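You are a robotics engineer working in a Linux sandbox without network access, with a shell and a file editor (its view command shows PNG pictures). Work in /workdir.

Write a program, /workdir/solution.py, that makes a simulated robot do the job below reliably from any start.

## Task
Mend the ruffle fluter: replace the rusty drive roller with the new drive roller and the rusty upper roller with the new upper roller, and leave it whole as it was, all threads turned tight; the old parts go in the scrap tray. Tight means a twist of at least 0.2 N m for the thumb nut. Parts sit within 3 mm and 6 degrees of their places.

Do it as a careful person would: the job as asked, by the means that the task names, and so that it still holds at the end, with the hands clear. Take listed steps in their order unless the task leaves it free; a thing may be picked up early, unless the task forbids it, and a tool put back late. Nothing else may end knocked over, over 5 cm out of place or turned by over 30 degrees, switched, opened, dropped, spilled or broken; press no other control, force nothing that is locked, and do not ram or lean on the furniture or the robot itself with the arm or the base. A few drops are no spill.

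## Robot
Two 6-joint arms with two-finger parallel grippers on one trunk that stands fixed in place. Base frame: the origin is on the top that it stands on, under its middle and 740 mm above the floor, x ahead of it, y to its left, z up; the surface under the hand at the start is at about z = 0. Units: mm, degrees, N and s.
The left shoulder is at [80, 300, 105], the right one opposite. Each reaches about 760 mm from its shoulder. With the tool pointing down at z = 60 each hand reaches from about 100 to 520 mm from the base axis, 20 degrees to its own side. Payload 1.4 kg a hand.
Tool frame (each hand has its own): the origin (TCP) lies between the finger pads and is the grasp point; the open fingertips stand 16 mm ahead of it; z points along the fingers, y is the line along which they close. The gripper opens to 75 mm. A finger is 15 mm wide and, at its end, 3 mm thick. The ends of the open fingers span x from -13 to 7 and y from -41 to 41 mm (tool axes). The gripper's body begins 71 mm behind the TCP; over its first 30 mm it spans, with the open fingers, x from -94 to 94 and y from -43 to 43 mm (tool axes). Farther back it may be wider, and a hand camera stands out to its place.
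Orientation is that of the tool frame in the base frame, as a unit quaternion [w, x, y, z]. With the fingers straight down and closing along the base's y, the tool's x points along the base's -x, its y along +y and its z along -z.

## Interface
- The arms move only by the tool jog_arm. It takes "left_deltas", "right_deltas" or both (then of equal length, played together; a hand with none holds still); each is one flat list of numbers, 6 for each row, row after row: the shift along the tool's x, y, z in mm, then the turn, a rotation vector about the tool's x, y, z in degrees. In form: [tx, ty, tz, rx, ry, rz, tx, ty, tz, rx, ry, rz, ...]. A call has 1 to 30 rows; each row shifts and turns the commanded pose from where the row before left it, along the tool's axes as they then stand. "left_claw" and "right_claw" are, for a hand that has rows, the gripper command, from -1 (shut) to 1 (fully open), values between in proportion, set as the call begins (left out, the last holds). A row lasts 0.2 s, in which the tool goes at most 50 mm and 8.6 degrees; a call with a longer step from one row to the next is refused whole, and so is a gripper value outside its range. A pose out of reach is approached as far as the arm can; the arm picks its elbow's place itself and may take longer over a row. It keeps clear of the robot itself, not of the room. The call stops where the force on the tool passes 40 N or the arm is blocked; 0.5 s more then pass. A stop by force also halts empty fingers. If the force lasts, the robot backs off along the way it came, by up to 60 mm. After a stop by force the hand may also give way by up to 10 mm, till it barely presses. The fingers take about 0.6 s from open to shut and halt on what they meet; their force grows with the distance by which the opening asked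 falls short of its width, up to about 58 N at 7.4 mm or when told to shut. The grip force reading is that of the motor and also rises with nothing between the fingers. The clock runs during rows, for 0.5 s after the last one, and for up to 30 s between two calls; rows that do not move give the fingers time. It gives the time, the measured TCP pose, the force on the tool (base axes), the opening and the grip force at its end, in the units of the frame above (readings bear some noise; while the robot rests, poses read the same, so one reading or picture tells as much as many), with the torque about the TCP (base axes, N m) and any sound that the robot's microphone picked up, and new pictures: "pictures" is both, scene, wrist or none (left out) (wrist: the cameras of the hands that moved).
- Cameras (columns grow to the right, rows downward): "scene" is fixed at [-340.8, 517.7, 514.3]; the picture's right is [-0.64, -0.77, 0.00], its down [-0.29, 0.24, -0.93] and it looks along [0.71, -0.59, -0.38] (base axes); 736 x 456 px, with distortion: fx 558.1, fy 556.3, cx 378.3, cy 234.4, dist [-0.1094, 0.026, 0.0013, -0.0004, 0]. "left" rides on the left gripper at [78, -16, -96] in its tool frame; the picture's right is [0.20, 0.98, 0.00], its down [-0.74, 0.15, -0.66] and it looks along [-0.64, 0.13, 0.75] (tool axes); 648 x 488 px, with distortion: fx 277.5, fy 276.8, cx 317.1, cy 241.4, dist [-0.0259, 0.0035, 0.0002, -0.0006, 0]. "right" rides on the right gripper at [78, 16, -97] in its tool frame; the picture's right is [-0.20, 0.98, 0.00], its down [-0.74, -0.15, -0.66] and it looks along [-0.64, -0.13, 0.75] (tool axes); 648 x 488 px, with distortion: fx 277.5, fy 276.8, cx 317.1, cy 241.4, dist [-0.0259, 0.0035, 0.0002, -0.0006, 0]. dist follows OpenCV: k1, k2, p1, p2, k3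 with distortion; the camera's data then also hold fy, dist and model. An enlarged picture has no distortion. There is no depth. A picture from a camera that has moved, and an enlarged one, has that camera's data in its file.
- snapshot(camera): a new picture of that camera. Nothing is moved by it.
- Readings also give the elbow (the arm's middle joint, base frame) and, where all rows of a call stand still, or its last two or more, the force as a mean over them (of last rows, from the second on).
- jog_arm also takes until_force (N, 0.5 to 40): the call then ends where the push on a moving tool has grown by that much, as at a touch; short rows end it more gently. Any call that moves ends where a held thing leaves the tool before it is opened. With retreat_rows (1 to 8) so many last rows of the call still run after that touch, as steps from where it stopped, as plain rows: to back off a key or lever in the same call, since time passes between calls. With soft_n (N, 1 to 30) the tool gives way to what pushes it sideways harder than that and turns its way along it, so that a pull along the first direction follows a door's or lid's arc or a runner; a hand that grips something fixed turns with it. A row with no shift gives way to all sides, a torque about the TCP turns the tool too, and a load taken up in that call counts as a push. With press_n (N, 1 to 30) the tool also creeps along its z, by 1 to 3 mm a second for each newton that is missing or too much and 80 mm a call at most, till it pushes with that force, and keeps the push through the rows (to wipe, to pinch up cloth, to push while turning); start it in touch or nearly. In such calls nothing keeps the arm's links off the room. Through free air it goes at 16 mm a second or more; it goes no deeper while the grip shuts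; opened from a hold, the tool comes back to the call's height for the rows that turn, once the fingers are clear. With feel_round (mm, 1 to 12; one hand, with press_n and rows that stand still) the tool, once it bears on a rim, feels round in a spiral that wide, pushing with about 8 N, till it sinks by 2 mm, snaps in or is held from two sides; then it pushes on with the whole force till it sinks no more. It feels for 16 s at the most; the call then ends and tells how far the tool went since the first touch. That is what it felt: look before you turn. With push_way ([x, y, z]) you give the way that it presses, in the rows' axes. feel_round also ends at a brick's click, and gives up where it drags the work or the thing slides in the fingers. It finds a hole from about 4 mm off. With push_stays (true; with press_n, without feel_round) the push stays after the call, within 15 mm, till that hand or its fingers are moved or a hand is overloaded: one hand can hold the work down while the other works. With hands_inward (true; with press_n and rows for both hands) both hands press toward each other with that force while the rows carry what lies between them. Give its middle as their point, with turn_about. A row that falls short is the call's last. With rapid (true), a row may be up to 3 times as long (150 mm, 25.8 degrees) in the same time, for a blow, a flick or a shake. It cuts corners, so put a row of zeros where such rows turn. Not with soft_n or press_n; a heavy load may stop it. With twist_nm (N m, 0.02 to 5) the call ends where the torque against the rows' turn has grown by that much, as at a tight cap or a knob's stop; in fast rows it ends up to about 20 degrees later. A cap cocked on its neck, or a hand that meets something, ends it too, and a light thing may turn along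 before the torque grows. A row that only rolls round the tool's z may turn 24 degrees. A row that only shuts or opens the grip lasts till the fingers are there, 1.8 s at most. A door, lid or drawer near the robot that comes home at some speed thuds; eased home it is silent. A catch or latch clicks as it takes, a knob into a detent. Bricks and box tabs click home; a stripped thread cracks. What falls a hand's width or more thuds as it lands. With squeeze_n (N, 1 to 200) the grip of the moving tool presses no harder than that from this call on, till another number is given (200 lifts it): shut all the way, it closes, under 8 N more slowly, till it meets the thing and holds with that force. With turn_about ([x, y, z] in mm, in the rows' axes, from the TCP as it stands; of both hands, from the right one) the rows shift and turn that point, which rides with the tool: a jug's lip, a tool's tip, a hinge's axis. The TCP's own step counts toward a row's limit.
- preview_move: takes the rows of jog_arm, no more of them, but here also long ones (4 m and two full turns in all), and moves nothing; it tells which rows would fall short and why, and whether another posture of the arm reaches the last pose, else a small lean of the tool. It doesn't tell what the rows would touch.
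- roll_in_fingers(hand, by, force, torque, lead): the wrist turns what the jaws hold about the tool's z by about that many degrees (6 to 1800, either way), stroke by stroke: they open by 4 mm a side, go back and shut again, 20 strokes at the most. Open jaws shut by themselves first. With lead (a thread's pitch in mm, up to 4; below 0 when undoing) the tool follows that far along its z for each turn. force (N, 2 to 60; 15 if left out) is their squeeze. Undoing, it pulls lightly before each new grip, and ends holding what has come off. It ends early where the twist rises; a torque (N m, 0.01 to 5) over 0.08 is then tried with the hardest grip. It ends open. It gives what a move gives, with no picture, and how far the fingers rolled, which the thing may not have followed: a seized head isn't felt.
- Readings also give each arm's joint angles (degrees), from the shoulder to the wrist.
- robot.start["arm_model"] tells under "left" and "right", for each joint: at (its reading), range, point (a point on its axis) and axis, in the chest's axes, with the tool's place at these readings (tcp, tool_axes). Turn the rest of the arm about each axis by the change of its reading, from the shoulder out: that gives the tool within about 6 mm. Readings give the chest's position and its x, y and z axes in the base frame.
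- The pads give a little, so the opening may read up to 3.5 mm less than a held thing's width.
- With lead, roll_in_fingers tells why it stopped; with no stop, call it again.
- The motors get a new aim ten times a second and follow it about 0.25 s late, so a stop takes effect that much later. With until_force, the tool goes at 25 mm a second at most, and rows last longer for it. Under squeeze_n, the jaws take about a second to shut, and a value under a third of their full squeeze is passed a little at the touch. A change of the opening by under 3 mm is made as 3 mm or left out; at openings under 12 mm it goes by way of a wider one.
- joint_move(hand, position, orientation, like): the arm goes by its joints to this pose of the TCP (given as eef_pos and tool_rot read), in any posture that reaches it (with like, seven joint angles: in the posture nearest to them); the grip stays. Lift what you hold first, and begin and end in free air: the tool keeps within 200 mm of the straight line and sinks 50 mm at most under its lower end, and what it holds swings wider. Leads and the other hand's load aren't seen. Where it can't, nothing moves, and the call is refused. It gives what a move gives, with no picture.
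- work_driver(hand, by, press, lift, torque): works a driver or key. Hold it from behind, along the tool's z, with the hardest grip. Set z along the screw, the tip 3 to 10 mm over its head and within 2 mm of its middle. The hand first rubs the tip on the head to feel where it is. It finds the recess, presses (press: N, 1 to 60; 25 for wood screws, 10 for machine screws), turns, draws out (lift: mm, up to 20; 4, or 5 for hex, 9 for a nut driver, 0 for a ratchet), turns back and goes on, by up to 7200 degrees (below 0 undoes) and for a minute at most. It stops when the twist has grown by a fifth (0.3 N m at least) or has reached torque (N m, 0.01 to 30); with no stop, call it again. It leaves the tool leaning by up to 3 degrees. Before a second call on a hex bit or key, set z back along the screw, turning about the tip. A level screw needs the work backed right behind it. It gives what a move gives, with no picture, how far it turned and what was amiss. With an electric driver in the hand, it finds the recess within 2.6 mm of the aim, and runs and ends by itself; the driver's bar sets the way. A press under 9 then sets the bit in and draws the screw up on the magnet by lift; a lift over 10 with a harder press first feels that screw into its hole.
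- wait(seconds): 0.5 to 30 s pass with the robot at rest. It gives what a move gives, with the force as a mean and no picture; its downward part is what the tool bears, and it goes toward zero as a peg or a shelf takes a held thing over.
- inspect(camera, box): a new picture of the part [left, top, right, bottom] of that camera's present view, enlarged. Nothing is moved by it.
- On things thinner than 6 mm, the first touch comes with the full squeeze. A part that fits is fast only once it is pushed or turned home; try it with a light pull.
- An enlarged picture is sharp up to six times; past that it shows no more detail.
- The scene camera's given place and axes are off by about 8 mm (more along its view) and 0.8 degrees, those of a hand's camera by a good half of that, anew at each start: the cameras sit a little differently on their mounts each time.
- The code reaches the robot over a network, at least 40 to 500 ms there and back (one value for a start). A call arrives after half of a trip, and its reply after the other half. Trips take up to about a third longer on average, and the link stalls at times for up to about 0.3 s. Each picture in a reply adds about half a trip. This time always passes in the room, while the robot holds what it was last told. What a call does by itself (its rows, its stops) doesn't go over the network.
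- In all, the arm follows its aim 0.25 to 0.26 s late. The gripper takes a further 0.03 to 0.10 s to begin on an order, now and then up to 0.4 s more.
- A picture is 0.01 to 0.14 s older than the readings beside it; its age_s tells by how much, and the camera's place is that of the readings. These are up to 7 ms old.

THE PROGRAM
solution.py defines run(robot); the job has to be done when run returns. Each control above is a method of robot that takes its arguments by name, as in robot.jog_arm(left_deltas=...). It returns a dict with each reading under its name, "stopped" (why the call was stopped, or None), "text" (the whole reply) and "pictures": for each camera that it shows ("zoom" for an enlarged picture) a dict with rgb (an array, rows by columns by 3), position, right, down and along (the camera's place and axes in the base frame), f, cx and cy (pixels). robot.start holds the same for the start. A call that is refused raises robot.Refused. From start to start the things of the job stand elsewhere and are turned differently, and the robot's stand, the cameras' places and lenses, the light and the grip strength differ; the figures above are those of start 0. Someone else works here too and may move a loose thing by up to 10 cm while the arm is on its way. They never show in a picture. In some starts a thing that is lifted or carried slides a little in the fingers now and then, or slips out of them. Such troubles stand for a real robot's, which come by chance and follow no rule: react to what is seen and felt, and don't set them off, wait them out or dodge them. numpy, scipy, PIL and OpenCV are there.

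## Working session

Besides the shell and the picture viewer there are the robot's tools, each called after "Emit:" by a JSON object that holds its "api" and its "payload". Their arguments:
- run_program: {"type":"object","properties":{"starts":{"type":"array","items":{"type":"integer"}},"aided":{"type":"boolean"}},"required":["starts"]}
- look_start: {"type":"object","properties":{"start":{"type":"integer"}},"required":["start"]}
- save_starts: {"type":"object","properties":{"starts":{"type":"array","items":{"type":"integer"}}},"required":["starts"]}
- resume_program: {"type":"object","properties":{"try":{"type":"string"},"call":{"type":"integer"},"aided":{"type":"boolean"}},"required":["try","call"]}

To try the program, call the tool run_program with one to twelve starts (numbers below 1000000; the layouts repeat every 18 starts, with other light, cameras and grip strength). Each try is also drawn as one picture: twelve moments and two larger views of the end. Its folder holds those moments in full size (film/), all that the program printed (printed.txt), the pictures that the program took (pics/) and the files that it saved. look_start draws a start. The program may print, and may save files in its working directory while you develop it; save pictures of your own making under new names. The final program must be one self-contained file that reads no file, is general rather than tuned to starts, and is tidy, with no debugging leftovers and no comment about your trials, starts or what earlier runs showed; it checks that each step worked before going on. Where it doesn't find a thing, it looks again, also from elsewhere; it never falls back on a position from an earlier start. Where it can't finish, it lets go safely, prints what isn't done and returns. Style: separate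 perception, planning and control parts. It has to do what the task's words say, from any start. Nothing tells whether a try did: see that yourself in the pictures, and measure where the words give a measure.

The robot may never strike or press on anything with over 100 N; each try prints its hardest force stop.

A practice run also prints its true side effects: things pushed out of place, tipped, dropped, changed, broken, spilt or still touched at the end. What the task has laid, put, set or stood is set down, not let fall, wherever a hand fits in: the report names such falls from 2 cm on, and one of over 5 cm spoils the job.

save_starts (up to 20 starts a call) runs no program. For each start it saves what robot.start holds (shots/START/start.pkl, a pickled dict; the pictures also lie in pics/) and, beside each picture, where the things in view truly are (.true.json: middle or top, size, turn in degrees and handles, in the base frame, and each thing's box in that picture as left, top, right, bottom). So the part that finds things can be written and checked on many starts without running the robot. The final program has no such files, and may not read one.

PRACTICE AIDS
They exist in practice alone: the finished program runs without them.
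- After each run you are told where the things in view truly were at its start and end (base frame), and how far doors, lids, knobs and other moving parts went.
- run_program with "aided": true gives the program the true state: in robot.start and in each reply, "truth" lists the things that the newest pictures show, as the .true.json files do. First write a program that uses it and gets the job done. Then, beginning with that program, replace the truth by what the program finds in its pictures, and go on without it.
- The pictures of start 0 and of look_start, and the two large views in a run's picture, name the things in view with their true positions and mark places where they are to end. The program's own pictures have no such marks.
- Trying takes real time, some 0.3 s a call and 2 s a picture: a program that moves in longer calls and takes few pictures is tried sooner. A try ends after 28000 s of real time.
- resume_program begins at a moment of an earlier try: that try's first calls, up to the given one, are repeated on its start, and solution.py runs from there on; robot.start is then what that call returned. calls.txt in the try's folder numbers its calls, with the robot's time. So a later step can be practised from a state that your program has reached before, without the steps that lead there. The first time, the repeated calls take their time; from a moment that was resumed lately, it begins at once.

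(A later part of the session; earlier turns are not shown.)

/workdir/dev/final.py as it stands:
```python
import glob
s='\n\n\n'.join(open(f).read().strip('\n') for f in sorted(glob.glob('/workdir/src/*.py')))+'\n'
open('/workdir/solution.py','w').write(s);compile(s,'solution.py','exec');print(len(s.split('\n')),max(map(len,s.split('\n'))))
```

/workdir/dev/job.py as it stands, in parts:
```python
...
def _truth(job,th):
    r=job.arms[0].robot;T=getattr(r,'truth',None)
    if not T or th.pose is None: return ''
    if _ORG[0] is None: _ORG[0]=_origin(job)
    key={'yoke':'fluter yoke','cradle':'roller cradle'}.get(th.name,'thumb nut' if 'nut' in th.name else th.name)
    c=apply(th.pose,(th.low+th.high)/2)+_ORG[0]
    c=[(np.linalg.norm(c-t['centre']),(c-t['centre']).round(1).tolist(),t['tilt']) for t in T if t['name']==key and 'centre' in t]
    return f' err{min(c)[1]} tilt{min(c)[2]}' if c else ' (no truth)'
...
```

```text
truly, at the start (base frame, mm): new drive roller middle [225.0, 270.0, 35.0], turned -145.0 degrees; new upper roller middle [285.0, 324.0, 35.0], turned -145.0 degrees; fluter yoke middle [260.0, 0.0, 101.0], turned -90.0 degrees; thumb nut middle [239.0, 74.0, 112.0], turned -90.0 degrees; rusty drive roller middle [260.0, -10.0, 52.0], turned 179.0 degrees; rusty upper roller middle [260.0, 0.0, 80.0], turned -177.0 degrees; scrap tray top [260.0, -290.0, 4.0], turned -90.0 degrees; roller cradle middle [252.0, 300.0, 19.0], turned -55.0 degrees; scrap tray middle [260.0, -290.0, 15.0], turned -90.0 degrees; leaflet middle [539.0, 108.0, 133.0], turned -91.0 degrees; fabric remnant middle [295.0, 610.0, 15.0], turned -88.0 degrees; fabric remnant middle [295.0, -610.0, 15.0], turned -93.0 degrees; fabric remnant middle [575.0, -610.0,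 15.0], turned -87.0 degrees; fabric remnant middle [575.0, 610.0, 15.0], turned -91.0 degrees
truly, at the end (base frame, mm): new drive roller middle [225.0, 270.0, 35.0], turned -145.0 degrees; new upper roller middle [285.0, 324.0, 35.0], turned -145.0 degrees; fluter yoke middle [260.0, 0.0, 101.0], turned -90.0 degrees; thumb nut middle [239.0, 74.0, 112.0], turned -90.0 degrees; thumb nut middle [281.0, -74.0, 112.0], turned -90.0 degrees; rusty drive roller middle [260.0, -10.0, 52.0], turned 179.0 degrees; rusty upper roller middle [260.0, 0.0, 80.0], turned -177.0 degrees; scrap tray top [260.0, -290.0, 4.0], turned -90.0 degrees; scrap tray middle [260.0, -290.0, 15.0], turned -90.0 degrees; fabric remnant middle [295.0, -610.0, 15.0], turned -93.0 degrees; notions box middle [30.0, -672.0, 60.0], turned -180.0 degrees; leaflet middle [539.0, 108.0, 133.0], turned -91.0 degrees; roller cradle middle [252.0, 300.0, 19.0], turned -55.0 degrees; fabric remnant middle [575.0, -610.0, 15.0], turned -87.0 degrees
Traceback (most recent call last):
  File "solution.py", line 2276, in run
    def run(robot): run_dev(robot,RESUME,UNTIL)
                    ~~~~~~~^^^^^^^^^^^^^^^^^^^^
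  File "solution.py", line 2274, in run_dev
    _run(robot)
    ~~~~^^^^^^^
  File "solution.py", line 2142, in run
    job.insist(step)
    ~~~~~~~~~~^^^^^^
  File "solution.py", line 2241, in g
    try: o=f(self,*a,**k)
           ~^^^^^^^^^^^^^
  File "solution.py", line 1698, in insist
    return step()
  File "solution.py", line 2266, in go
    step()
    ~~~~^^
  File "solution.py", line 2241, in g
    try: o=f(self,*a,**k)
           ~^^^^^^^^^^^^^
  File "solution.py", line 1763, in survey
    self.search(stand, flat(0, 280 * side))
    ~~~~~~~~~~~^^^^^^^^^^^^^^^^^^^^^^^^^^^^
  File "solution.py", line 2241, in g
    try: o=f(self,*a,**k)
           ~^^^^^^^^^^^^^
  File "solution.py", line 1783, in search
    glimpse = self.look_for(thing, *lookout, doubt)
  File "solution.py", line 2241, in g
    try: o=f(self,*a,**k)
           ~^^^^^^^^^^^^^
  File "solution.py", line 1773, in look_for
    return arm.eye.sight(thing, doubt)
           ~~~~~~~~~~~~~^^^^^^^^^^^^^^
  File "solution.py", line 2247, in g
    if (cls is Eye or name=='seat') and th: log('  =',name,th[0].name,_short(o),_short(th[0].pose),_truth(_JOB[0],th[0]),('grip '+_short(th[0].grip)) if th[0].holder else '')
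                                                                                                   ~~~~~~^^^^^^^^^^^^^^^
  File "solution.py", line 2231, in _truth
    c=[(np.linalg.norm(c-t['centre']),(c-t['centre']).round(1).tolist(),t['tilt']) for t in T if t['name']==key and 'centre' in t]
                                                                                            ^
TypeError: 'function' object is not iterable

start 116: the program crashed; ended at 48 s after 21 calls; force stops 0; side effects: none; picture: runs/046_start116/film.png
truly, at the start (base frame, mm): new drive roller middle [246.0, 302.0, 35.0], turned 168.0 degrees; new upper roller middle [327.0, 294.0, 35.0], turned 168.0 degrees; fluter yoke middle [310.0, 0.0, 101.0], turned -90.0 degrees; thumb nut middle [289.0, 74.0, 112.0], turned -90.0 degrees; thumb nut middle [331.0, -74.0, 112.0], turned -90.0 degrees; rusty drive roller middle [310.0, -10.0, 52.0], turned 179.0 degrees; rusty upper roller middle [310.0, 0.0, 80.0], turned -177.0 degrees; scrap tray top [310.0, -290.0, 4.0], turned -90.0 degrees; scrap tray middle [310.0, -290.0, 15.0], turned -90.0 degrees; roller cradle middle [287.0, 303.0, 19.0], turned -102.0 degrees; leaflet middle [591.0, -121.0, 133.0], turned -103.0 degrees; fabric remnant middle [345.0, 610.0, 15.0], turned -88.0 degrees; fabric remnant middle [345.0, -610.0, 15.0], turned -93.0 degrees; fabric remnant middle [625.0, 610.0, 15.0], turned -91.0 degrees; fabric remnant middle [625.0, -610.0, 15.0], turned -87.0 degrees
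truly, at the end (base frame, mm): new drive roller middle [246.0, 302.0, 35.0], turned 168.0 degrees; new upper roller middle [327.0, 294.0, 35.0], turned 168.0 degrees; fluter yoke middle [310.0, 0.0, 101.0], turned -90.0 degrees; thumb nut middle [289.0, 74.0, 112.0], turned -90.0 degrees; thumb nut middle [331.0, -74.0, 112.0], turned -90.0 degrees; rusty drive roller middle [310.0, -10.0, 52.0], turned 179.0 degrees; rusty upper roller middle [310.0, 0.0, 80.0], turned -177.0 degrees; scrap tray top [310.0, -290.0, 4.0], turned -90.0 degrees; scrap tray middle [310.0, -290.0, 15.0], turned -90.0 degrees; roller cradle middle [287.0, 303.0, 19.0], turned -102.0 degrees; fabric remnant middle [345.0, 610.0, 15.0], turned -88.0 degrees; notions box middle [80.0, 672.0, 60.0], turned 0.0 degrees; fabric remnant middle [345.0, -610.0, 15.0], turned -93.0 degrees; leaflet middle [591.0, -121.0, 133.0], turned -103.0 degrees; notions box middle [80.0, -672.0, 60.0], turned -180.0 degrees
Traceback (most recent call last):
  File "solution.py", line 2276, in run
    def run(robot): run_dev(robot,RESUME,UNTIL)
                    ~~~~~~~^^^^^^^^^^^^^^^^^^^^
  File "solution.py", line 2274, in run_dev
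    _run(robot)
    ~~~~^^^^^^^
  File "solution.py", line 2142, in run
    job.insist(step)
    ~~~~~~~~~~^^^^^^
  File "solution.py", line 2241, in g
    try: o=f(self,*a,**k)
           ~^^^^^^^^^^^^^
  File "solution.py", line 1698, in insist
    return step()
  File "solution.py", line 2266, in go
    step()
    ~~~~^^
  File "solution.py", line 2241, in g
    try: o=f(self,*a,**k)
           ~^^^^^^^^^^^^^
  File "solution.py", line 1763, in survey
    self.search(stand, flat(0, 280 * side))
    ~~~~~~~~~~~^^^^^^^^^^^^^^^^^^^^^^^^^^^^
  File "solution.py", line 2241, in g
    try: o=f(self,*a,**k)
           ~^^^^^^^^^^^^^
  File "solution.py", line 1783, in search
    glimpse = self.look_for(thing, *lookout, doubt)
  File "solution.py", line 2241, in g
    try: o=f(self,*a,**k)
           ~^^^^^^^^^^^^^
  File "solution.py", line 1773, in look_for
    return arm.eye.sight(thing, doubt)
           ~~~~~~~~~~~~~^^^^^^^^^^^^^^
  File "solution.py", line 2247, in g
    if (cls is Eye or name=='seat') and th: log('  =',name,th[0].name,_short(o),_short(th[0].pose),_truth(_JOB[0],th[0]),('grip '+_short(th[0].grip)) if th[0].holder else '')
                                                                                                   ~~~~~~^^^^^^^^^^^^^^^
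  File "solution.py", line 2231, in _truth
    c=[(np.linalg.norm(c-t['centre']),(c-t['centre']).round(1).tolist(),t['tilt']) for t in T if t['name']==key and 'centre' in t]
                                                                                            ^
TypeError: 'function' object is not iterable

start 117: the program crashed; ended at 45 s after 21 calls; force stops 0; side effects: none; picture: runs/046_start117/film.png
truly, at the start (base frame, mm): new drive roller middle [205.0, 201.0, 35.0], turned -156.0 degrees; new upper roller middle [274.0, 242.0, 35.0], turned -156.0 degrees; fluter yoke middle [310.0, 0.0, 101.0], turned -90.0 degrees; thumb nut middle [289.0, 74.0, 112.0], turned -90.0 degrees; thumb nut middle [331.0, -74.0, 112.0], turned -90.0 degrees; rusty drive roller middle [310.0, -10.0, 52.0], turned 179.0 degrees; rusty upper roller middle [310.0, 0.0, 80.0], turned -177.0 degrees; scrap tray top [310.0, -290.0, 4.0], turned -90.0 degrees; scrap tray middle [310.0, -290.0, 15.0], turned -90.0 degrees; roller cradle middle [237.0, 226.0, 19.0], turned -66.0 degrees; leaflet middle [567.0, 99.0, 133.0], turned -79.0 degrees; fabric remnant middle [345.0, 610.0, 15.0], turned -88.0 degrees; fabric remnant middle [345.0, -610.0, 15.0], turned -93.0 degrees; fabric remnant middle [625.0, 610.0, 15.0], turned -91.0 degrees; fabric remnant middle [625.0, -610.0, 15.0], turned -87.0 degrees
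truly, at the end (base frame, mm): new drive roller middle [205.0, 201.0, 35.0], turned -156.0 degrees; new upper roller middle [274.0, 242.0, 35.0], turned -156.0 degrees; fluter yoke middle [310.0, 0.0, 101.0], turned -90.0 degrees; thumb nut middle [289.0, 74.0, 112.0], turned -90.0 degrees; thumb nut middle [331.0, -74.0, 112.0], turned -90.0 degrees; rusty drive roller middle [310.0, -10.0, 52.0], turned 179.0 degrees; rusty upper roller middle [310.0, 0.0, 80.0], turned -177.0 degrees; scrap tray top [310.0, -290.0, 4.0], turned -90.0 degrees; scrap tray middle [310.0, -290.0, 15.0], turned -90.0 degrees; roller cradle middle [237.0, 226.0, 19.0], turned -66.0 degrees; fabric remnant middle [345.0, 610.0, 15.0], turned -88.0 degrees; fabric remnant middle [345.0, -610.0, 15.0], turned -93.0 degrees; notions box middle [80.0, 672.0, 60.0], turned 0.0 degrees; leaflet middle [567.0, 99.0, 133.0], turned -79.0 degrees; notions box middle [80.0, -672.0, 60.0], turned -180.0 degrees; fabric remnant middle [625.0, 610.0, 15.0], turned -91.0 degrees
Traceback (most recent call last):
  File "solution.py", line 2276, in run
    def run(robot): run_dev(robot,RESUME,UNTIL)
                    ~~~~~~~^^^^^^^^^^^^^^^^^^^^
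  File "solution.py", line 2274, in run_dev
    _run(robot)
    ~~~~^^^^^^^
  File "solution.py", line 2142, in run
    job.insist(step)
    ~~~~~~~~~~^^^^^^
  File "solution.py", line 2241, in g
    try: o=f(self,*a,**k)
           ~^^^^^^^^^^^^^
  File "solution.py", line 1698, in insist
    return step()
  File "solution.py", line 2266, in go
    step()
    ~~~~^^
  File "solution.py", line 2241, in g
    try: o=f(self,*a,**k)
           ~^^^^^^^^^^^^^
  File "solution.py", line 1763, in survey
    self.search(stand, flat(0, 280 * side))
    ~~~~~~~~~~~^^^^^^^^^^^^^^^^^^^^^^^^^^^^
  File "solution.py", line 2241, in g
    try: o=f(self,*a,**k)
           ~^^^^^^^^^^^^^
  File "solution.py", line 1783, in search
    glimpse = self.look_for(thing, *lookout, doubt)
  File "solution.py", line 2241, in g
    try: o=f(self,*a,**k)
           ~^^^^^^^^^^^^^
  File "solution.py", line 1773, in look_for
    return arm.eye.sight(thing, doubt)
           ~~~~~~~~~~~~~^^^^^^^^^^^^^^
  File "solution.py", line 2247, in g
    if (cls is Eye or name=='seat') and th: log('  =',name,th[0].name,_short(o),_short(th[0].pose),_truth(_JOB[0],th[0]),('grip '+_short(th[0].grip)) if th[0].holder else '')
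                                                                                                   ~~~~~~^^^^^^^^^^^^^^^
  File "solution.py", line 2231, in _truth
    c=[(np.linalg.norm(c-t['centre']),(c-t['centre']).round(1).tolist(),t['tilt']) for t in T if t['name']==key and 'centre' in t]
                                                                                            ^
TypeError: 'function' object is not iterable

start 118: the program crashed; ended at 45 s after 21 calls; force stops 0; side effects: none; picture: runs/046_start118/film.png
truly, at the start (base frame, mm): new drive roller middle [274.0, 308.0, 35.0], turned 180.0 degrees; new upper roller middle [354.0, 317.0, 35.0], turned 180.0 degrees; fluter yoke middle [260.0, 50.0, 101.0], turned -90.0 degrees; thumb nut middle [239.0, 124.0, 112.0], turned -90.0 degrees; thumb nut middle [281.0, -24.0, 112.0], turned -90.0 degrees; rusty drive roller middle [260.0, 40.0, 52.0], turned 179.0 degrees; rusty upper roller middle [260.0, 50.0, 80.0], turned -177.0 degrees; scrap tray top [260.0, -240.0, 4.0], turned -90.0 degrees; roller cradle middle [313.0, 317.0, 19.0], turned -90.0 degrees; scrap tray middle [260.0, -240.0, 15.0], turned -90.0 degrees; leaflet middle [551.0, 125.0, 133.0], turned -95.0 degrees; fabric remnant middle [295.0, -560.0, 15.0], turned -93.0 degrees; fabric remnant middle [575.0, -560.0, 15.0], turned -87.0 degrees; fabric remnant middle [295.0, 660.0, 15.0], turned -88.0 degrees; fabric remnant middle [575.0, 660.0, 15.0], turned -91.0 degrees
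truly, at the end (base frame, mm): new drive roller middle [274.0, 308.0, 35.0], turned 180.0 degrees; new upper roller middle [354.0, 317.0, 35.0], turned 180.0 degrees; fluter yoke middle [260.0, 50.0, 101.0], turned -90.0 degrees; thumb nut middle [239.0, 124.0, 112.0], turned -90.0 degrees; thumb nut middle [281.0, -24.0, 112.0], turned -90.0 degrees; rusty drive roller middle [260.0, 40.0, 52.0], turned 179.0 degrees; rusty upper roller middle [260.0, 50.0, 80.0], turned -177.0 degrees; scrap tray top [260.0, -240.0, 4.0], turned -90.0 degrees; scrap tray middle [260.0, -240.0, 15.0], turned -90.0 degrees; roller cradle middle [313.0, 317.0, 19.0], turned -90.0 degrees; fabric remnant middle [295.0, 660.0, 15.0], turned -88.0 degrees; fabric remnant middle [295.0, -560.0, 15.0], turned -93.0 degrees; leaflet middle [551.0, 125.0, 133.0], turned -95.0 degrees; notions box middle [30.0, 722.0, 60.0], turned 0.0 degrees; fabric remnant middle [575.0, 660.0, 15.0], turned -91.0 degrees; notions box middle [30.0, -622.0, 60.0], turned -180.0 degrees
Traceback (most recent call last):
  File "solution.py", line 2276, in run
    def run(robot): run_dev(robot,RESUME,UNTIL)
                    ~~~~~~~^^^^^^^^^^^^^^^^^^^^
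  File "solution.py", line 2274, in run_dev
    _run(robot)
    ~~~~^^^^^^^
  File "solution.py", line 2142, in run
    job.insist(step)
    ~~~~~~~~~~^^^^^^
  File "solution.py", line 2241, in g
    try: o=f(self,*a,**k)
           ~^^^^^^^^^^^^^
  File "solution.py", line 1698, in insist
    return step()
  File "solution.py", line 2266, in go
    step()
    ~~~~^^
  File "solution.py", line 2241, in g
    try: o=f(self,*a,**k)
           ~^^^^^^^^^^^^^
  File "solution.py", line 1763, in survey
    self.search(stand, flat(0, 280 * side))
    ~~~~~~~~~~~^^^^^^^^^^^^^^^^^^^^^^^^^^^^
  File "solution.py", line 2241, in g
    try: o=f(self,*a,**k)
           ~^^^^^^^^^^^^^
  File "solution.py", line 1783, in search
    glimpse = self.look_for(thing, *lookout, doubt)
  File "solution.py", line 2241, in g
    try: o=f(self,*a,**k)
           ~^^^^^^^^^^^^^
  File "solution.py", line 1773, in look_for
    return arm.eye.sight(thing, doubt)
           ~~~~~~~~~~~~~^^^^^^^^^^^^^^
  File "solution.py", line 2247, in g
    if (cls is Eye or name=='seat') and th: log('  =',name,th[0].name,_short(o),_short(th[0].pose),_truth(_JOB[0],th[0]),('grip '+_short(th[0].grip)) if th[0].holder else '')
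                                                                                                   ~~~~~~^^^^^^^^^^^^^^^
  File "solution.py", line 2231, in _truth
    c=[(np.linalg.norm(c-t['centre']),(c-t['centre']).round(1).tolist(),t['tilt']) for t in T if t['name']==key and 'centre' in t]
                                                                                            ^
TypeError: 'function' object is not iterable

start 119: the program crashed; ended at 50 s after 21 calls; force stops 0; side effects: none; picture: runs/046_start119/film.png
truly, at the start (base frame, mm): new drive roller middle [268.0, 269.0, 35.0], turned 173.0 degrees; new upper roller middle [349.0, 269.0, 35.0], turned 173.0 degrees; fluter yoke middle [310.0, 0.0, 101.0], turned -90.0 degrees; thumb nut middle [289.0, 74.0, 112.0], turned -90.0 degrees; thumb nut middle [331.0, -74.0, 112.0], turned -90.0 degrees; rusty drive roller middle [310.0, -10.0, 52.0], turned 179.0 degrees; rusty upper roller middle [310.0, 0.0, 80.0], turned -177.0 degrees; scrap tray top [310.0, -290.0, 4.0], turned -90.0 degrees; roller cradle middle [308.0, 274.0, 19.0], turned -97.0 degrees; scrap tray middle [310.0, -290.0, 15.0], turned -90.0 degrees; leaflet middle [623.0, -44.0, 133.0], turned -103.0 degrees; fabric remnant middle [345.0, 610.0, 15.0], turned -88.0 degrees; fabric remnant middle [345.0, -610.0, 15.0], turned -93.0 degrees; fabric remnant middle [625.0, -610.0, 15.0], turned -87.0 degrees; fabric remnant middle [625.0, 610.0, 15.0], turned -91.0 degrees
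truly, at the end (base frame, mm): new drive roller middle [268.0, 269.0, 35.0], turned 173.0 degrees; new upper roller middle [349.0, 269.0, 35.0], turned 173.0 degrees; fluter yoke middle [310.0, 0.0, 101.0], turned -90.0 degrees; thumb nut middle [289.0, 74.0, 112.0], turned -90.0 degrees; thumb nut middle [331.0, -74.0, 112.0], turned -90.0 degrees; rusty drive roller middle [310.0, -10.0, 52.0], turned 179.0 degrees; rusty upper roller middle [310.0, 0.0, 80.0], turned -177.0 degrees; scrap tray top [310.0, -290.0, 4.0], turned -90.0 degrees; scrap tray middle [310.0, -290.0, 15.0], turned -90.0 degrees; roller cradle middle [308.0, 274.0, 19.0], turned -97.0 degrees; fabric remnant middle [345.0, 610.0, 15.0], turned -88.0 degrees; notions box middle [80.0, 672.0, 60.0], turned 0.0 degrees; fabric remnant middle [345.0, -610.0, 15.0], turned -93.0 degrees; notions box middle [80.0, -672.0, 60.0], turned -180.0 degrees; leaflet middle [623.0, -44.0, 133.0], turned -103.0 degrees
Traceback (most recent call last):
  File "solution.py", line 2276, in run
    def run(robot): run_dev(robot,RESUME,UNTIL)
                    ~~~~~~~^^^^^^^^^^^^^^^^^^^^
  File "solution.py", line 2274, in run_dev
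    _run(robot)
    ~~~~^^^^^^^
  File "solution.py", line 2142, in run
    job.insist(step)
    ~~~~~~~~~~^^^^^^
  File "solution.py", line 2241, in g
    try: o=f(self,*a,**k)
           ~^^^^^^^^^^^^^
  File "solution.py", line 1698, in insist
    return step()
  File "solution.py", line 2266, in go
    step()
    ~~~~^^
  File "solution.py", line 2241, in g
    try: o=f(self,*a,**k)
           ~^^^^^^^^^^^^^
  File "solution.py", line 1763, in survey
    self.search(stand, flat(0, 280 * side))
    ~~~~~~~~~~~^^^^^^^^^^^^^^^^^^^^^^^^^^^^
  File "solution.py", line 2241, in g
    try: o=f(self,*a,**k)
           ~^^^^^^^^^^^^^
  File "solution.py", line 1783, in search
    glimpse = self.look_for(thing, *lookout, doubt)
  File "solution.py", line 2241, in g
    try: o=f(self,*a,**k)
           ~^^^^^^^^^^^^^
  File "solution.py", line 1773, in look_for
    return arm.eye.sight(thing, doubt)
           ~~~~~~~~~~~~~^^^^^^^^^^^^^^
  File "solution.py", line 2247, in g
    if (cls is Eye or name=='seat') and th: log('  =',name,th[0].name,_short(o),_short(th[0].pose),_truth(_JOB[0],th[0]),('grip '+_short(th[0].grip)) if th[0].holder else '')
                                                                                                   ~~~~~~^^^^^^^^^^^^^^^
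  File "solution.py", line 2231, in _truth
    c=[(np.linalg.norm(c-t['centre']),(c-t['centre']).round(1).tolist(),t['tilt']) for t in T if t['name']==key and 'centre' in t]
                                                                                            ^
TypeError: 'function' object is not iterable

start 120: the program crashed; ended at 61 s after 24 calls; force stops 0; side effects: none; picture: runs/046_start120/film.png
truly, at the start (base frame, mm): new drive roller middle [252.0, 326.0, 35.0], turned 169.0 degrees; new upper roller middle [333.0, 321.0, 35.0], turned 169.0 degrees; fluter yoke middle [260.0, 50.0, 101.0], turned -90.0 degrees; thumb nut middle [239.0, 124.0, 112.0], turned -90.0 degrees; thumb nut middle [281.0, -24.0, 112.0], turned -90.0 degrees; rusty drive roller middle [260.0, 40.0, 52.0], turned 179.0 degrees; rusty upper roller middle [260.0, 50.0, 80.0], turned -177.0 degrees; scrap tray top [260.0, -240.0, 4.0], turned -90.0 degrees; roller cradle middle [293.0, 328.0, 19.0], turned -101.0 degrees; scrap tray middle [260.0, -240.0, 15.0], turned -90.0 degrees; leaflet middle [576.0, 114.0, 133.0], turned -95.0 degrees; fabric remnant middle [295.0, -560.0, 15.0], turned -93.0 degrees; fabric remnant middle [575.0, -560.0, 15.0], turned -87.0 degrees; fabric remnant middle [295.0, 660.0, 15.0], turned -88.0 degrees; fabric remnant middle [575.0, 660.0, 15.0], turned -91.0 degrees
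truly, at the end (base frame, mm): new drive roller middle [252.0, 326.0, 35.0], turned 169.0 degrees; new upper roller middle [333.0, 321.0, 35.0], turned 169.0 degrees; fluter yoke middle [260.0, 50.0, 101.0], turned -90.0 degrees; thumb nut middle [239.0, 124.0, 112.0], turned -90.0 degrees; thumb nut middle [281.0, -24.0, 112.0], turned -90.0 degrees; rusty drive roller middle [260.0, 40.0, 52.0], turned 179.0 degrees; rusty upper roller middle [260.0, 50.0, 80.0], turned -177.0 degrees; scrap tray top [260.0, -240.0, 4.0], turned -90.0 degrees; fabric remnant middle [295.0, -560.0, 15.0], turned -93.0 degrees; scrap tray middle [260.0, -240.0, 15.0], turned -90.0 degrees; notions box middle [30.0, -622.0, 60.0], turned -180.0 degrees; fabric remnant middle [575.0, -560.0, 15.0], turned -87.0 degrees; leaflet middle [576.0, 114.0, 133.0], turned -95.0 degrees
Traceback (most recent call last):
  File "solution.py", line 2276, in run
    def run(robot): run_dev(robot,RESUME,UNTIL)
                    ~~~~~~~^^^^^^^^^^^^^^^^^^^^
  File "solution.py", line 2274, in run_dev
    _run(robot)
    ~~~~^^^^^^^
  File "solution.py", line 2142, in run
    job.insist(step)
    ~~~~~~~~~~^^^^^^
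  File "solution.py", line 2241, in g
    try: o=f(self,*a,**k)
           ~^^^^^^^^^^^^^
  File "solution.py", line 1698, in insist
    return step()
  File "solution.py", line 2266, in go
    step()
    ~~~~^^
  File "solution.py", line 2241, in g
    try: o=f(self,*a,**k)
           ~^^^^^^^^^^^^^
  File "solution.py", line 1763, in survey
    self.search(stand, flat(0, 280 * side))
    ~~~~~~~~~~~^^^^^^^^^^^^^^^^^^^^^^^^^^^^
  File "solution.py", line 2241, in g
    try: o=f(self,*a,**k)
           ~^^^^^^^^^^^^^
  File "solution.py", line 1783, in search
    glimpse = self.look_for(thing, *lookout, doubt)
  File "solution.py", line 2241, in g
    try: o=f(self,*a,**k)
           ~^^^^^^^^^^^^^
  File "solution.py", line 1773, in look_for
    return arm.eye.sight(thing, doubt)
           ~~~~~~~~~~~~~^^^^^^^^^^^^^^
  File "solution.py", line 2247, in g
    if (cls is Eye or name=='seat') and th: log('  =',name,th[0].name,_short(o),_short(th[0].pose),_truth(_JOB[0],th[0]),('grip '+_short(th[0].grip)) if th[0].holder else '')
                                                                                                   ~~~~~~^^^^^^^^^^^^^^^
  File "solution.py", line 2231, in _truth
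    c=[(np.linalg.norm(c-t['centre']),(c-t['centre']).round(1).tolist(),t['tilt']) for t in T if t['name']==key and 'centre' in t]
                                                                                            ^
TypeError: 'function' object is not iterable

start 121: the program crashed; ended at 52 s after 21 calls; force stops 0; side effects: none; picture: runs/046_start121/film.png
truly, at the start (base frame, mm): new drive roller middle [256.0, 240.0, 35.0], turned -159.0 degrees; new upper roller middle [327.0, 277.0, 35.0], turned -159.0 degrees; fluter yoke middle [310.0, 0.0, 101.0], turned -90.0 degrees; thumb nut middle [289.0, 74.0, 112.0], turned -90.0 degrees; thumb nut middle [331.0, -74.0, 112.0], turned -90.0 degrees; rusty drive roller middle [310.0, -10.0, 52.0], turned 179.0 degrees; rusty upper roller middle [310.0, 0.0, 80.0], turned -177.0 degrees; scrap tray top [310.0, -290.0, 4.0], turned -90.0 degrees; scrap tray middle [310.0, -290.0, 15.0], turned -90.0 degrees; roller cradle middle [289.0, 263.0, 19.0], turned -69.0 degrees; leaflet middle [605.0, 92.0, 133.0], turned -84.0 degrees; fabric remnant middle [345.0, 610.0, 15.0], turned -88.0 degrees; fabric remnant middle [345.0, -610.0, 15.0], turned -93.0 degrees; fabric remnant middle [625.0, 610.0, 15.0], turned -91.0 degrees; fabric remnant middle [625.0, -610.0, 15.0], turned -87.0 degrees
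truly, at the end (base frame, mm): new drive roller middle [256.0, 240.0, 35.0], turned -159.0 degrees; new upper roller middle [327.0, 277.0, 35.0], turned -159.0 degrees; fluter yoke middle [310.0, 0.0, 101.0], turned -90.0 degrees; thumb nut middle [289.0, 74.0, 112.0], turned -90.0 degrees; thumb nut middle [331.0, -74.0, 112.0], turned -90.0 degrees; rusty drive roller middle [310.0, -10.0, 52.0], turned 179.0 degrees; rusty upper roller middle [310.0, 0.0, 80.0], turned -177.0 degrees; scrap tray top [310.0, -290.0, 4.0], turned -90.0 degrees; scrap tray middle [310.0, -290.0, 15.0], turned -90.0 degrees; roller cradle middle [289.0, 263.0, 19.0], turned -69.0 degrees; fabric remnant middle [345.0, 610.0, 15.0], turned -88.0 degrees; fabric remnant middle [345.0, -610.0, 15.0], turned -93.0 degrees; notions box middle [80.0, -672.0, 60.0], turned -180.0 degrees
Traceback (most recent call last):
  File "solution.py", line 2276, in run
    def run(robot): run_dev(robot,RESUME,UNTIL)
                    ~~~~~~~^^^^^^^^^^^^^^^^^^^^
  File "solution.py", line 2274, in run_dev
    _run(robot)
    ~~~~^^^^^^^
  File "solution.py", line 2142, in run
    job.insist(step)
    ~~~~~~~~~~^^^^^^
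  File "solution.py", line 2241, in g
    try: o=f(self,*a,**k)
           ~^^^^^^^^^^^^^
  File "solution.py", line 1698, in insist
    return step()
  File "solution.py", line 2266, in go
    step()
    ~~~~^^
  File "solution.py", line 2241, in g
    try: o=f(self,*a,**k)
           ~^^^^^^^^^^^^^
  File "solution.py", line 1763, in survey
    self.search(stand, flat(0, 280 * side))
    ~~~~~~~~~~~^^^^^^^^^^^^^^^^^^^^^^^^^^^^
  File "solution.py", line 2241, in g
    try: o=f(self,*a,**k)
           ~^^^^^^^^^^^^^
  File "solution.py", line 1783, in search
    glimpse = self.look_for(thing, *lookout, doubt)
  File "solution.py", line 2241, in g
    try: o=f(self,*a,**k)
           ~^^^^^^^^^^^^^
  File "solution.py", line 1773, in look_for
    return arm.eye.sight(thing, doubt)
           ~~~~~~~~~~~~~^^^^^^^^^^^^^^
  File "solution.py", line 2247, in g
    if (cls is Eye or name=='seat') and th: log('  =',name,th[0].name,_short(o),_short(th[0].pose),_truth(_JOB[0],th[0]),('grip '+_short(th[0].grip)) if th[0].holder else '')
                                                                                                   ~~~~~~^^^^^^^^^^^^^^^
  File "solution.py", line 2231, in _truth
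    c=[(np.linalg.norm(c-t['centre']),(c-t['centre']).round(1).tolist(),t['tilt']) for t in T if t['name']==key and 'centre' in t]
                                                                                            ^
TypeError: 'function' object is not iterable

start 122: the program crashed; ended at 47 s after 21 calls; force stops 0; side effects: none; picture: runs/046_start122/film.png
truly, at the start (base frame, mm): new drive roller middle [253.0, 248.0, 35.0], turned 163.0 degrees; new upper roller middle [333.0, 234.0, 35.0], turned 163.0 degrees; fluter yoke middle [310.0, 0.0, 101.0], turned -90.0 degrees; thumb nut middle [289.0, 74.0, 112.0], turned -90.0 degrees; thumb nut middle [331.0, -74.0, 112.0], turned -90.0 degrees; rusty drive roller middle [310.0, -10.0, 52.0], turned 179.0 degrees; rusty upper roller middle [310.0, 0.0, 80.0], turned -177.0 degrees; scrap tray top [310.0, -290.0, 4.0], turned -90.0 degrees; scrap tray middle [310.0, -290.0, 15.0], turned -90.0 degrees; roller cradle middle [294.0, 246.0, 19.0], turned -107.0 degrees; fabric remnant middle [345.0, 610.0, 15.0], turned -88.0 degrees; fabric remnant middle [345.0, -610.0, 15.0], turned -93.0 degrees; leaflet middle [601.0, 17.0, 133.0], turned -100.0 degrees; fabric remnant middle [625.0, 610.0, 15.0], turned -91.0 degrees; fabric remnant middle [625.0, -610.0, 15.0], turned -87.0 degrees
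truly, at the end (base frame, mm): new drive roller middle [253.0, 248.0, 35.0], turned 163.0 degrees; new upper roller middle [333.0, 234.0, 35.0], turned 163.0 degrees; fluter yoke middle [310.0, 0.0, 101.0], turned -90.0 degrees; thumb nut middle [289.0, 74.0, 112.0], turned -90.0 degrees; thumb nut middle [331.0, -74.0, 112.0], turned -90.0 degrees; rusty drive roller middle [310.0, -10.0, 52.0], turned 179.0 degrees; rusty upper roller middle [310.0, 0.0, 80.0], turned -177.0 degrees; scrap tray top [310.0, -290.0, 4.0], turned -90.0 degrees; scrap tray middle [310.0, -290.0, 15.0], turned -90.0 degrees; roller cradle middle [294.0, 246.0, 19.0], turned -107.0 degrees; fabric remnant middle [345.0, 610.0, 15.0], turned -88.0 degrees; notions box middle [80.0, 672.0, 60.0], turned 0.0 degrees; fabric remnant middle [345.0, -610.0, 15.0], turned -93.0 degrees; notions box middle [80.0, -672.0, 60.0], turned -180.0 degrees
Traceback (most recent call last):
  File "solution.py", line 2276, in run
    def run(robot): run_dev(robot,RESUME,UNTIL)
                    ~~~~~~~^^^^^^^^^^^^^^^^^^^^
  File "solution.py", line 2274, in run_dev
    _run(robot)
    ~~~~^^^^^^^
  File "solution.py", line 2142, in run
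    job.insist(step)
    ~~~~~~~~~~^^^^^^
  File "solution.py", line 2241, in g
    try: o=f(self,*a,**k)
           ~^^^^^^^^^^^^^
  File "solution.py", line 1698, in insist
    return step()
  File "solution.py", line 2266, in go
    step()
    ~~~~^^
  File "solution.py", line 2241, in g
    try: o=f(self,*a,**k)
           ~^^^^^^^^^^^^^
  File "solution.py", line 1763, in survey
    self.search(stand, flat(0, 280 * side))
    ~~~~~~~~~~~^^^^^^^^^^^^^^^^^^^^^^^^^^^^
  File "solution.py", line 2241, in g
    try: o=f(self,*a,**k)
           ~^^^^^^^^^^^^^
  File "solution.py", line 1783, in search
    glimpse = self.look_for(thing, *lookout, doubt)
  File "solution.py", line 2241, in g
    try: o=f(self,*a,**k)
           ~^^^^^^^^^^^^^
  File "solution.py", line 1773, in look_for
    return arm.eye.sight(thing, doubt)
           ~~~~~~~~~~~~~^^^^^^^^^^^^^^
  File "solution.py", line 2247, in g
    if (cls is Eye or name=='seat') and th: log('  =',name,th[0].name,_short(o),_short(th[0].pose),_truth(_JOB[0],th[0]),('grip '+_short(th[0].grip)) if th[0].holder else '')
                                                                                                   ~~~~~~^^^^^^^^^^^^^^^
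  File "solution.py", line 2231, in _truth
    c=[(np.linalg.norm(c-t['centre']),(c-t['centre']).round(1).tolist(),t['tilt']) for t in T if t['name']==key and 'centre' in t]
                                                                                            ^
TypeError: 'function' object is not iterable

start 123: the program crashed; ended at 45 s after 21 calls; force stops 0; side effects: none; picture: runs/046_start123/film.png
truly, at the start (base frame, mm): new drive roller middle [269.0, 290.0, 35.0], turned -175.0 degrees; new upper roller middle [348.0, 307.0, 35.0], turned -175.0 degrees; fluter yoke middle [310.0, 50.0, 101.0], turned -90.0 degrees; thumb nut middle [289.0, 124.0, 112.0], turned -90.0 degrees; thumb nut middle [331.0, -24.0, 112.0], turned -90.0 degrees; rusty drive roller middle [310.0, 40.0, 52.0], turned 179.0 degrees; rusty upper roller middle [310.0, 50.0, 80.0], turned -177.0 degrees; scrap tray top [310.0, -240.0, 4.0], turned -90.0 degrees; roller cradle middle [308.0, 304.0, 19.0], turned -85.0 degrees; scrap tray middle [310.0, -240.0, 15.0], turned -90.0 degrees; leaflet middle [584.0, -74.0, 133.0], turned -75.0 degrees; fabric remnant middle [345.0, -560.0, 15.0], turned -93.0 degrees; fabric remnant middle [625.0, -560.0, 15.0], turned -87.0 degrees; fabric remnant middle [345.0, 660.0, 15.0], turned -88.0 degrees; fabric remnant middle [625.0, 660.0, 15.0], turned -91.0 degrees
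truly, at the end (base frame, mm): new drive roller middle [269.0, 290.0, 35.0], turned -175.0 degrees; new upper roller middle [348.0, 307.0, 35.0], turned -175.0 degrees; fluter yoke middle [310.0, 50.0, 101.0], turned -90.0 degrees; thumb nut middle [289.0, 124.0, 112.0], turned -90.0 degrees; thumb nut middle [331.0, -24.0, 112.0], turned -90.0 degrees; rusty drive roller middle [310.0, 40.0, 52.0], turned 179.0 degrees; rusty upper roller middle [310.0, 50.0, 80.0], turned -177.0 degrees; scrap tray top [310.0, -240.0, 4.0], turned -90.0 degrees; scrap tray middle [310.0, -240.0, 15.0], turned -90.0 degrees; roller cradle middle [308.0, 304.0, 19.0], turned -85.0 degrees; fabric remnant middle [345.0, 660.0, 15.0], turned -88.0 degrees; fabric remnant middle [345.0, -560.0, 15.0], turned -93.0 degrees; leaflet middle [584.0, -74.0, 133.0], turned -75.0 degrees; notions box middle [80.0, 722.0, 60.0], turned 0.0 degrees; notions box middle [80.0, -622.0, 60.0], turned -180.0 degrees
Traceback (most recent call last):
  File "solution.py", line 2276, in run
    def run(robot): run_dev(robot,RESUME,UNTIL)
                    ~~~~~~~^^^^^^^^^^^^^^^^^^^^
  File "solution.py", line 2274, in run_dev
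    _run(robot)
    ~~~~^^^^^^^
  File "solution.py", line 2142, in run
    job.insist(step)
    ~~~~~~~~~~^^^^^^
  File "solution.py", line 2241, in g
    try: o=f(self,*a,**k)
           ~^^^^^^^^^^^^^
  File "solution.py", line 1698, in insist
    return step()
  File "solution.py", line 2266, in go
    step()
    ~~~~^^
  File "solution.py", line 2241, in g
    try: o=f(self,*a,**k)
           ~^^^^^^^^^^^^^
  File "solution.py", line 1763, in survey
    self.search(stand, flat(0, 280 * side))
    ~~~~~~~~~~~^^^^^^^^^^^^^^^^^^^^^^^^^^^^
  File "solution.py", line 2241, in g
    try: o=f(self,*a,**k)
           ~^^^^^^^^^^^^^
  File "solution.py", line 1783, in search
    glimpse = self.look_for(thing, *lookout, doubt)
  File "solution.py", line 2241, in g
    try: o=f(self,*a,**k)
           ~^^^^^^^^^^^^^
  File "solution.py", line 1773, in look_for
    return arm.eye.sight(thing, doubt)
           ~~~~~~~~~~~~~^^^^^^^^^^^^^^
  File "solution.py", line 2247, in g
    if (cls is Eye or name=='seat') and th: log('  =',name,th[0].name,_short(o),_short(th[0].pose),_truth(_JOB[0],th[0]),('grip '+_short(th[0].grip)) if th[0].holder else '')
                                                                                                   ~~~~~~^^^^^^^^^^^^^^^
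  File "solution.py", line 2231, in _truth
    c=[(np.linalg.norm(c-t['centre']),(c-t['centre']).round(1).tolist(),t['tilt']) for t in T if t['name']==key and 'centre' in t]
                                                                                            ^
TypeError: 'function' object is not iterable
```

```bash
cd /workdir; sed -i "s/if not T or th.pose is None: return ''/if not isinstance(T,list) or th.pose is None: return ''/" dev/job.py; grep -c 'isinstance(T,list)' dev/job.py; rm -rf runs/046_* runs/039_* runs/040_*; python3 dev/final.py; grep -n 'truth\|open(\|import os\|pickle' solution.py | head; cp solution.py final_v1.py; df -h /workdir | tail -1
```

```text
1
2151 119
/dev/vda        252G   27G   55G  33% /
```

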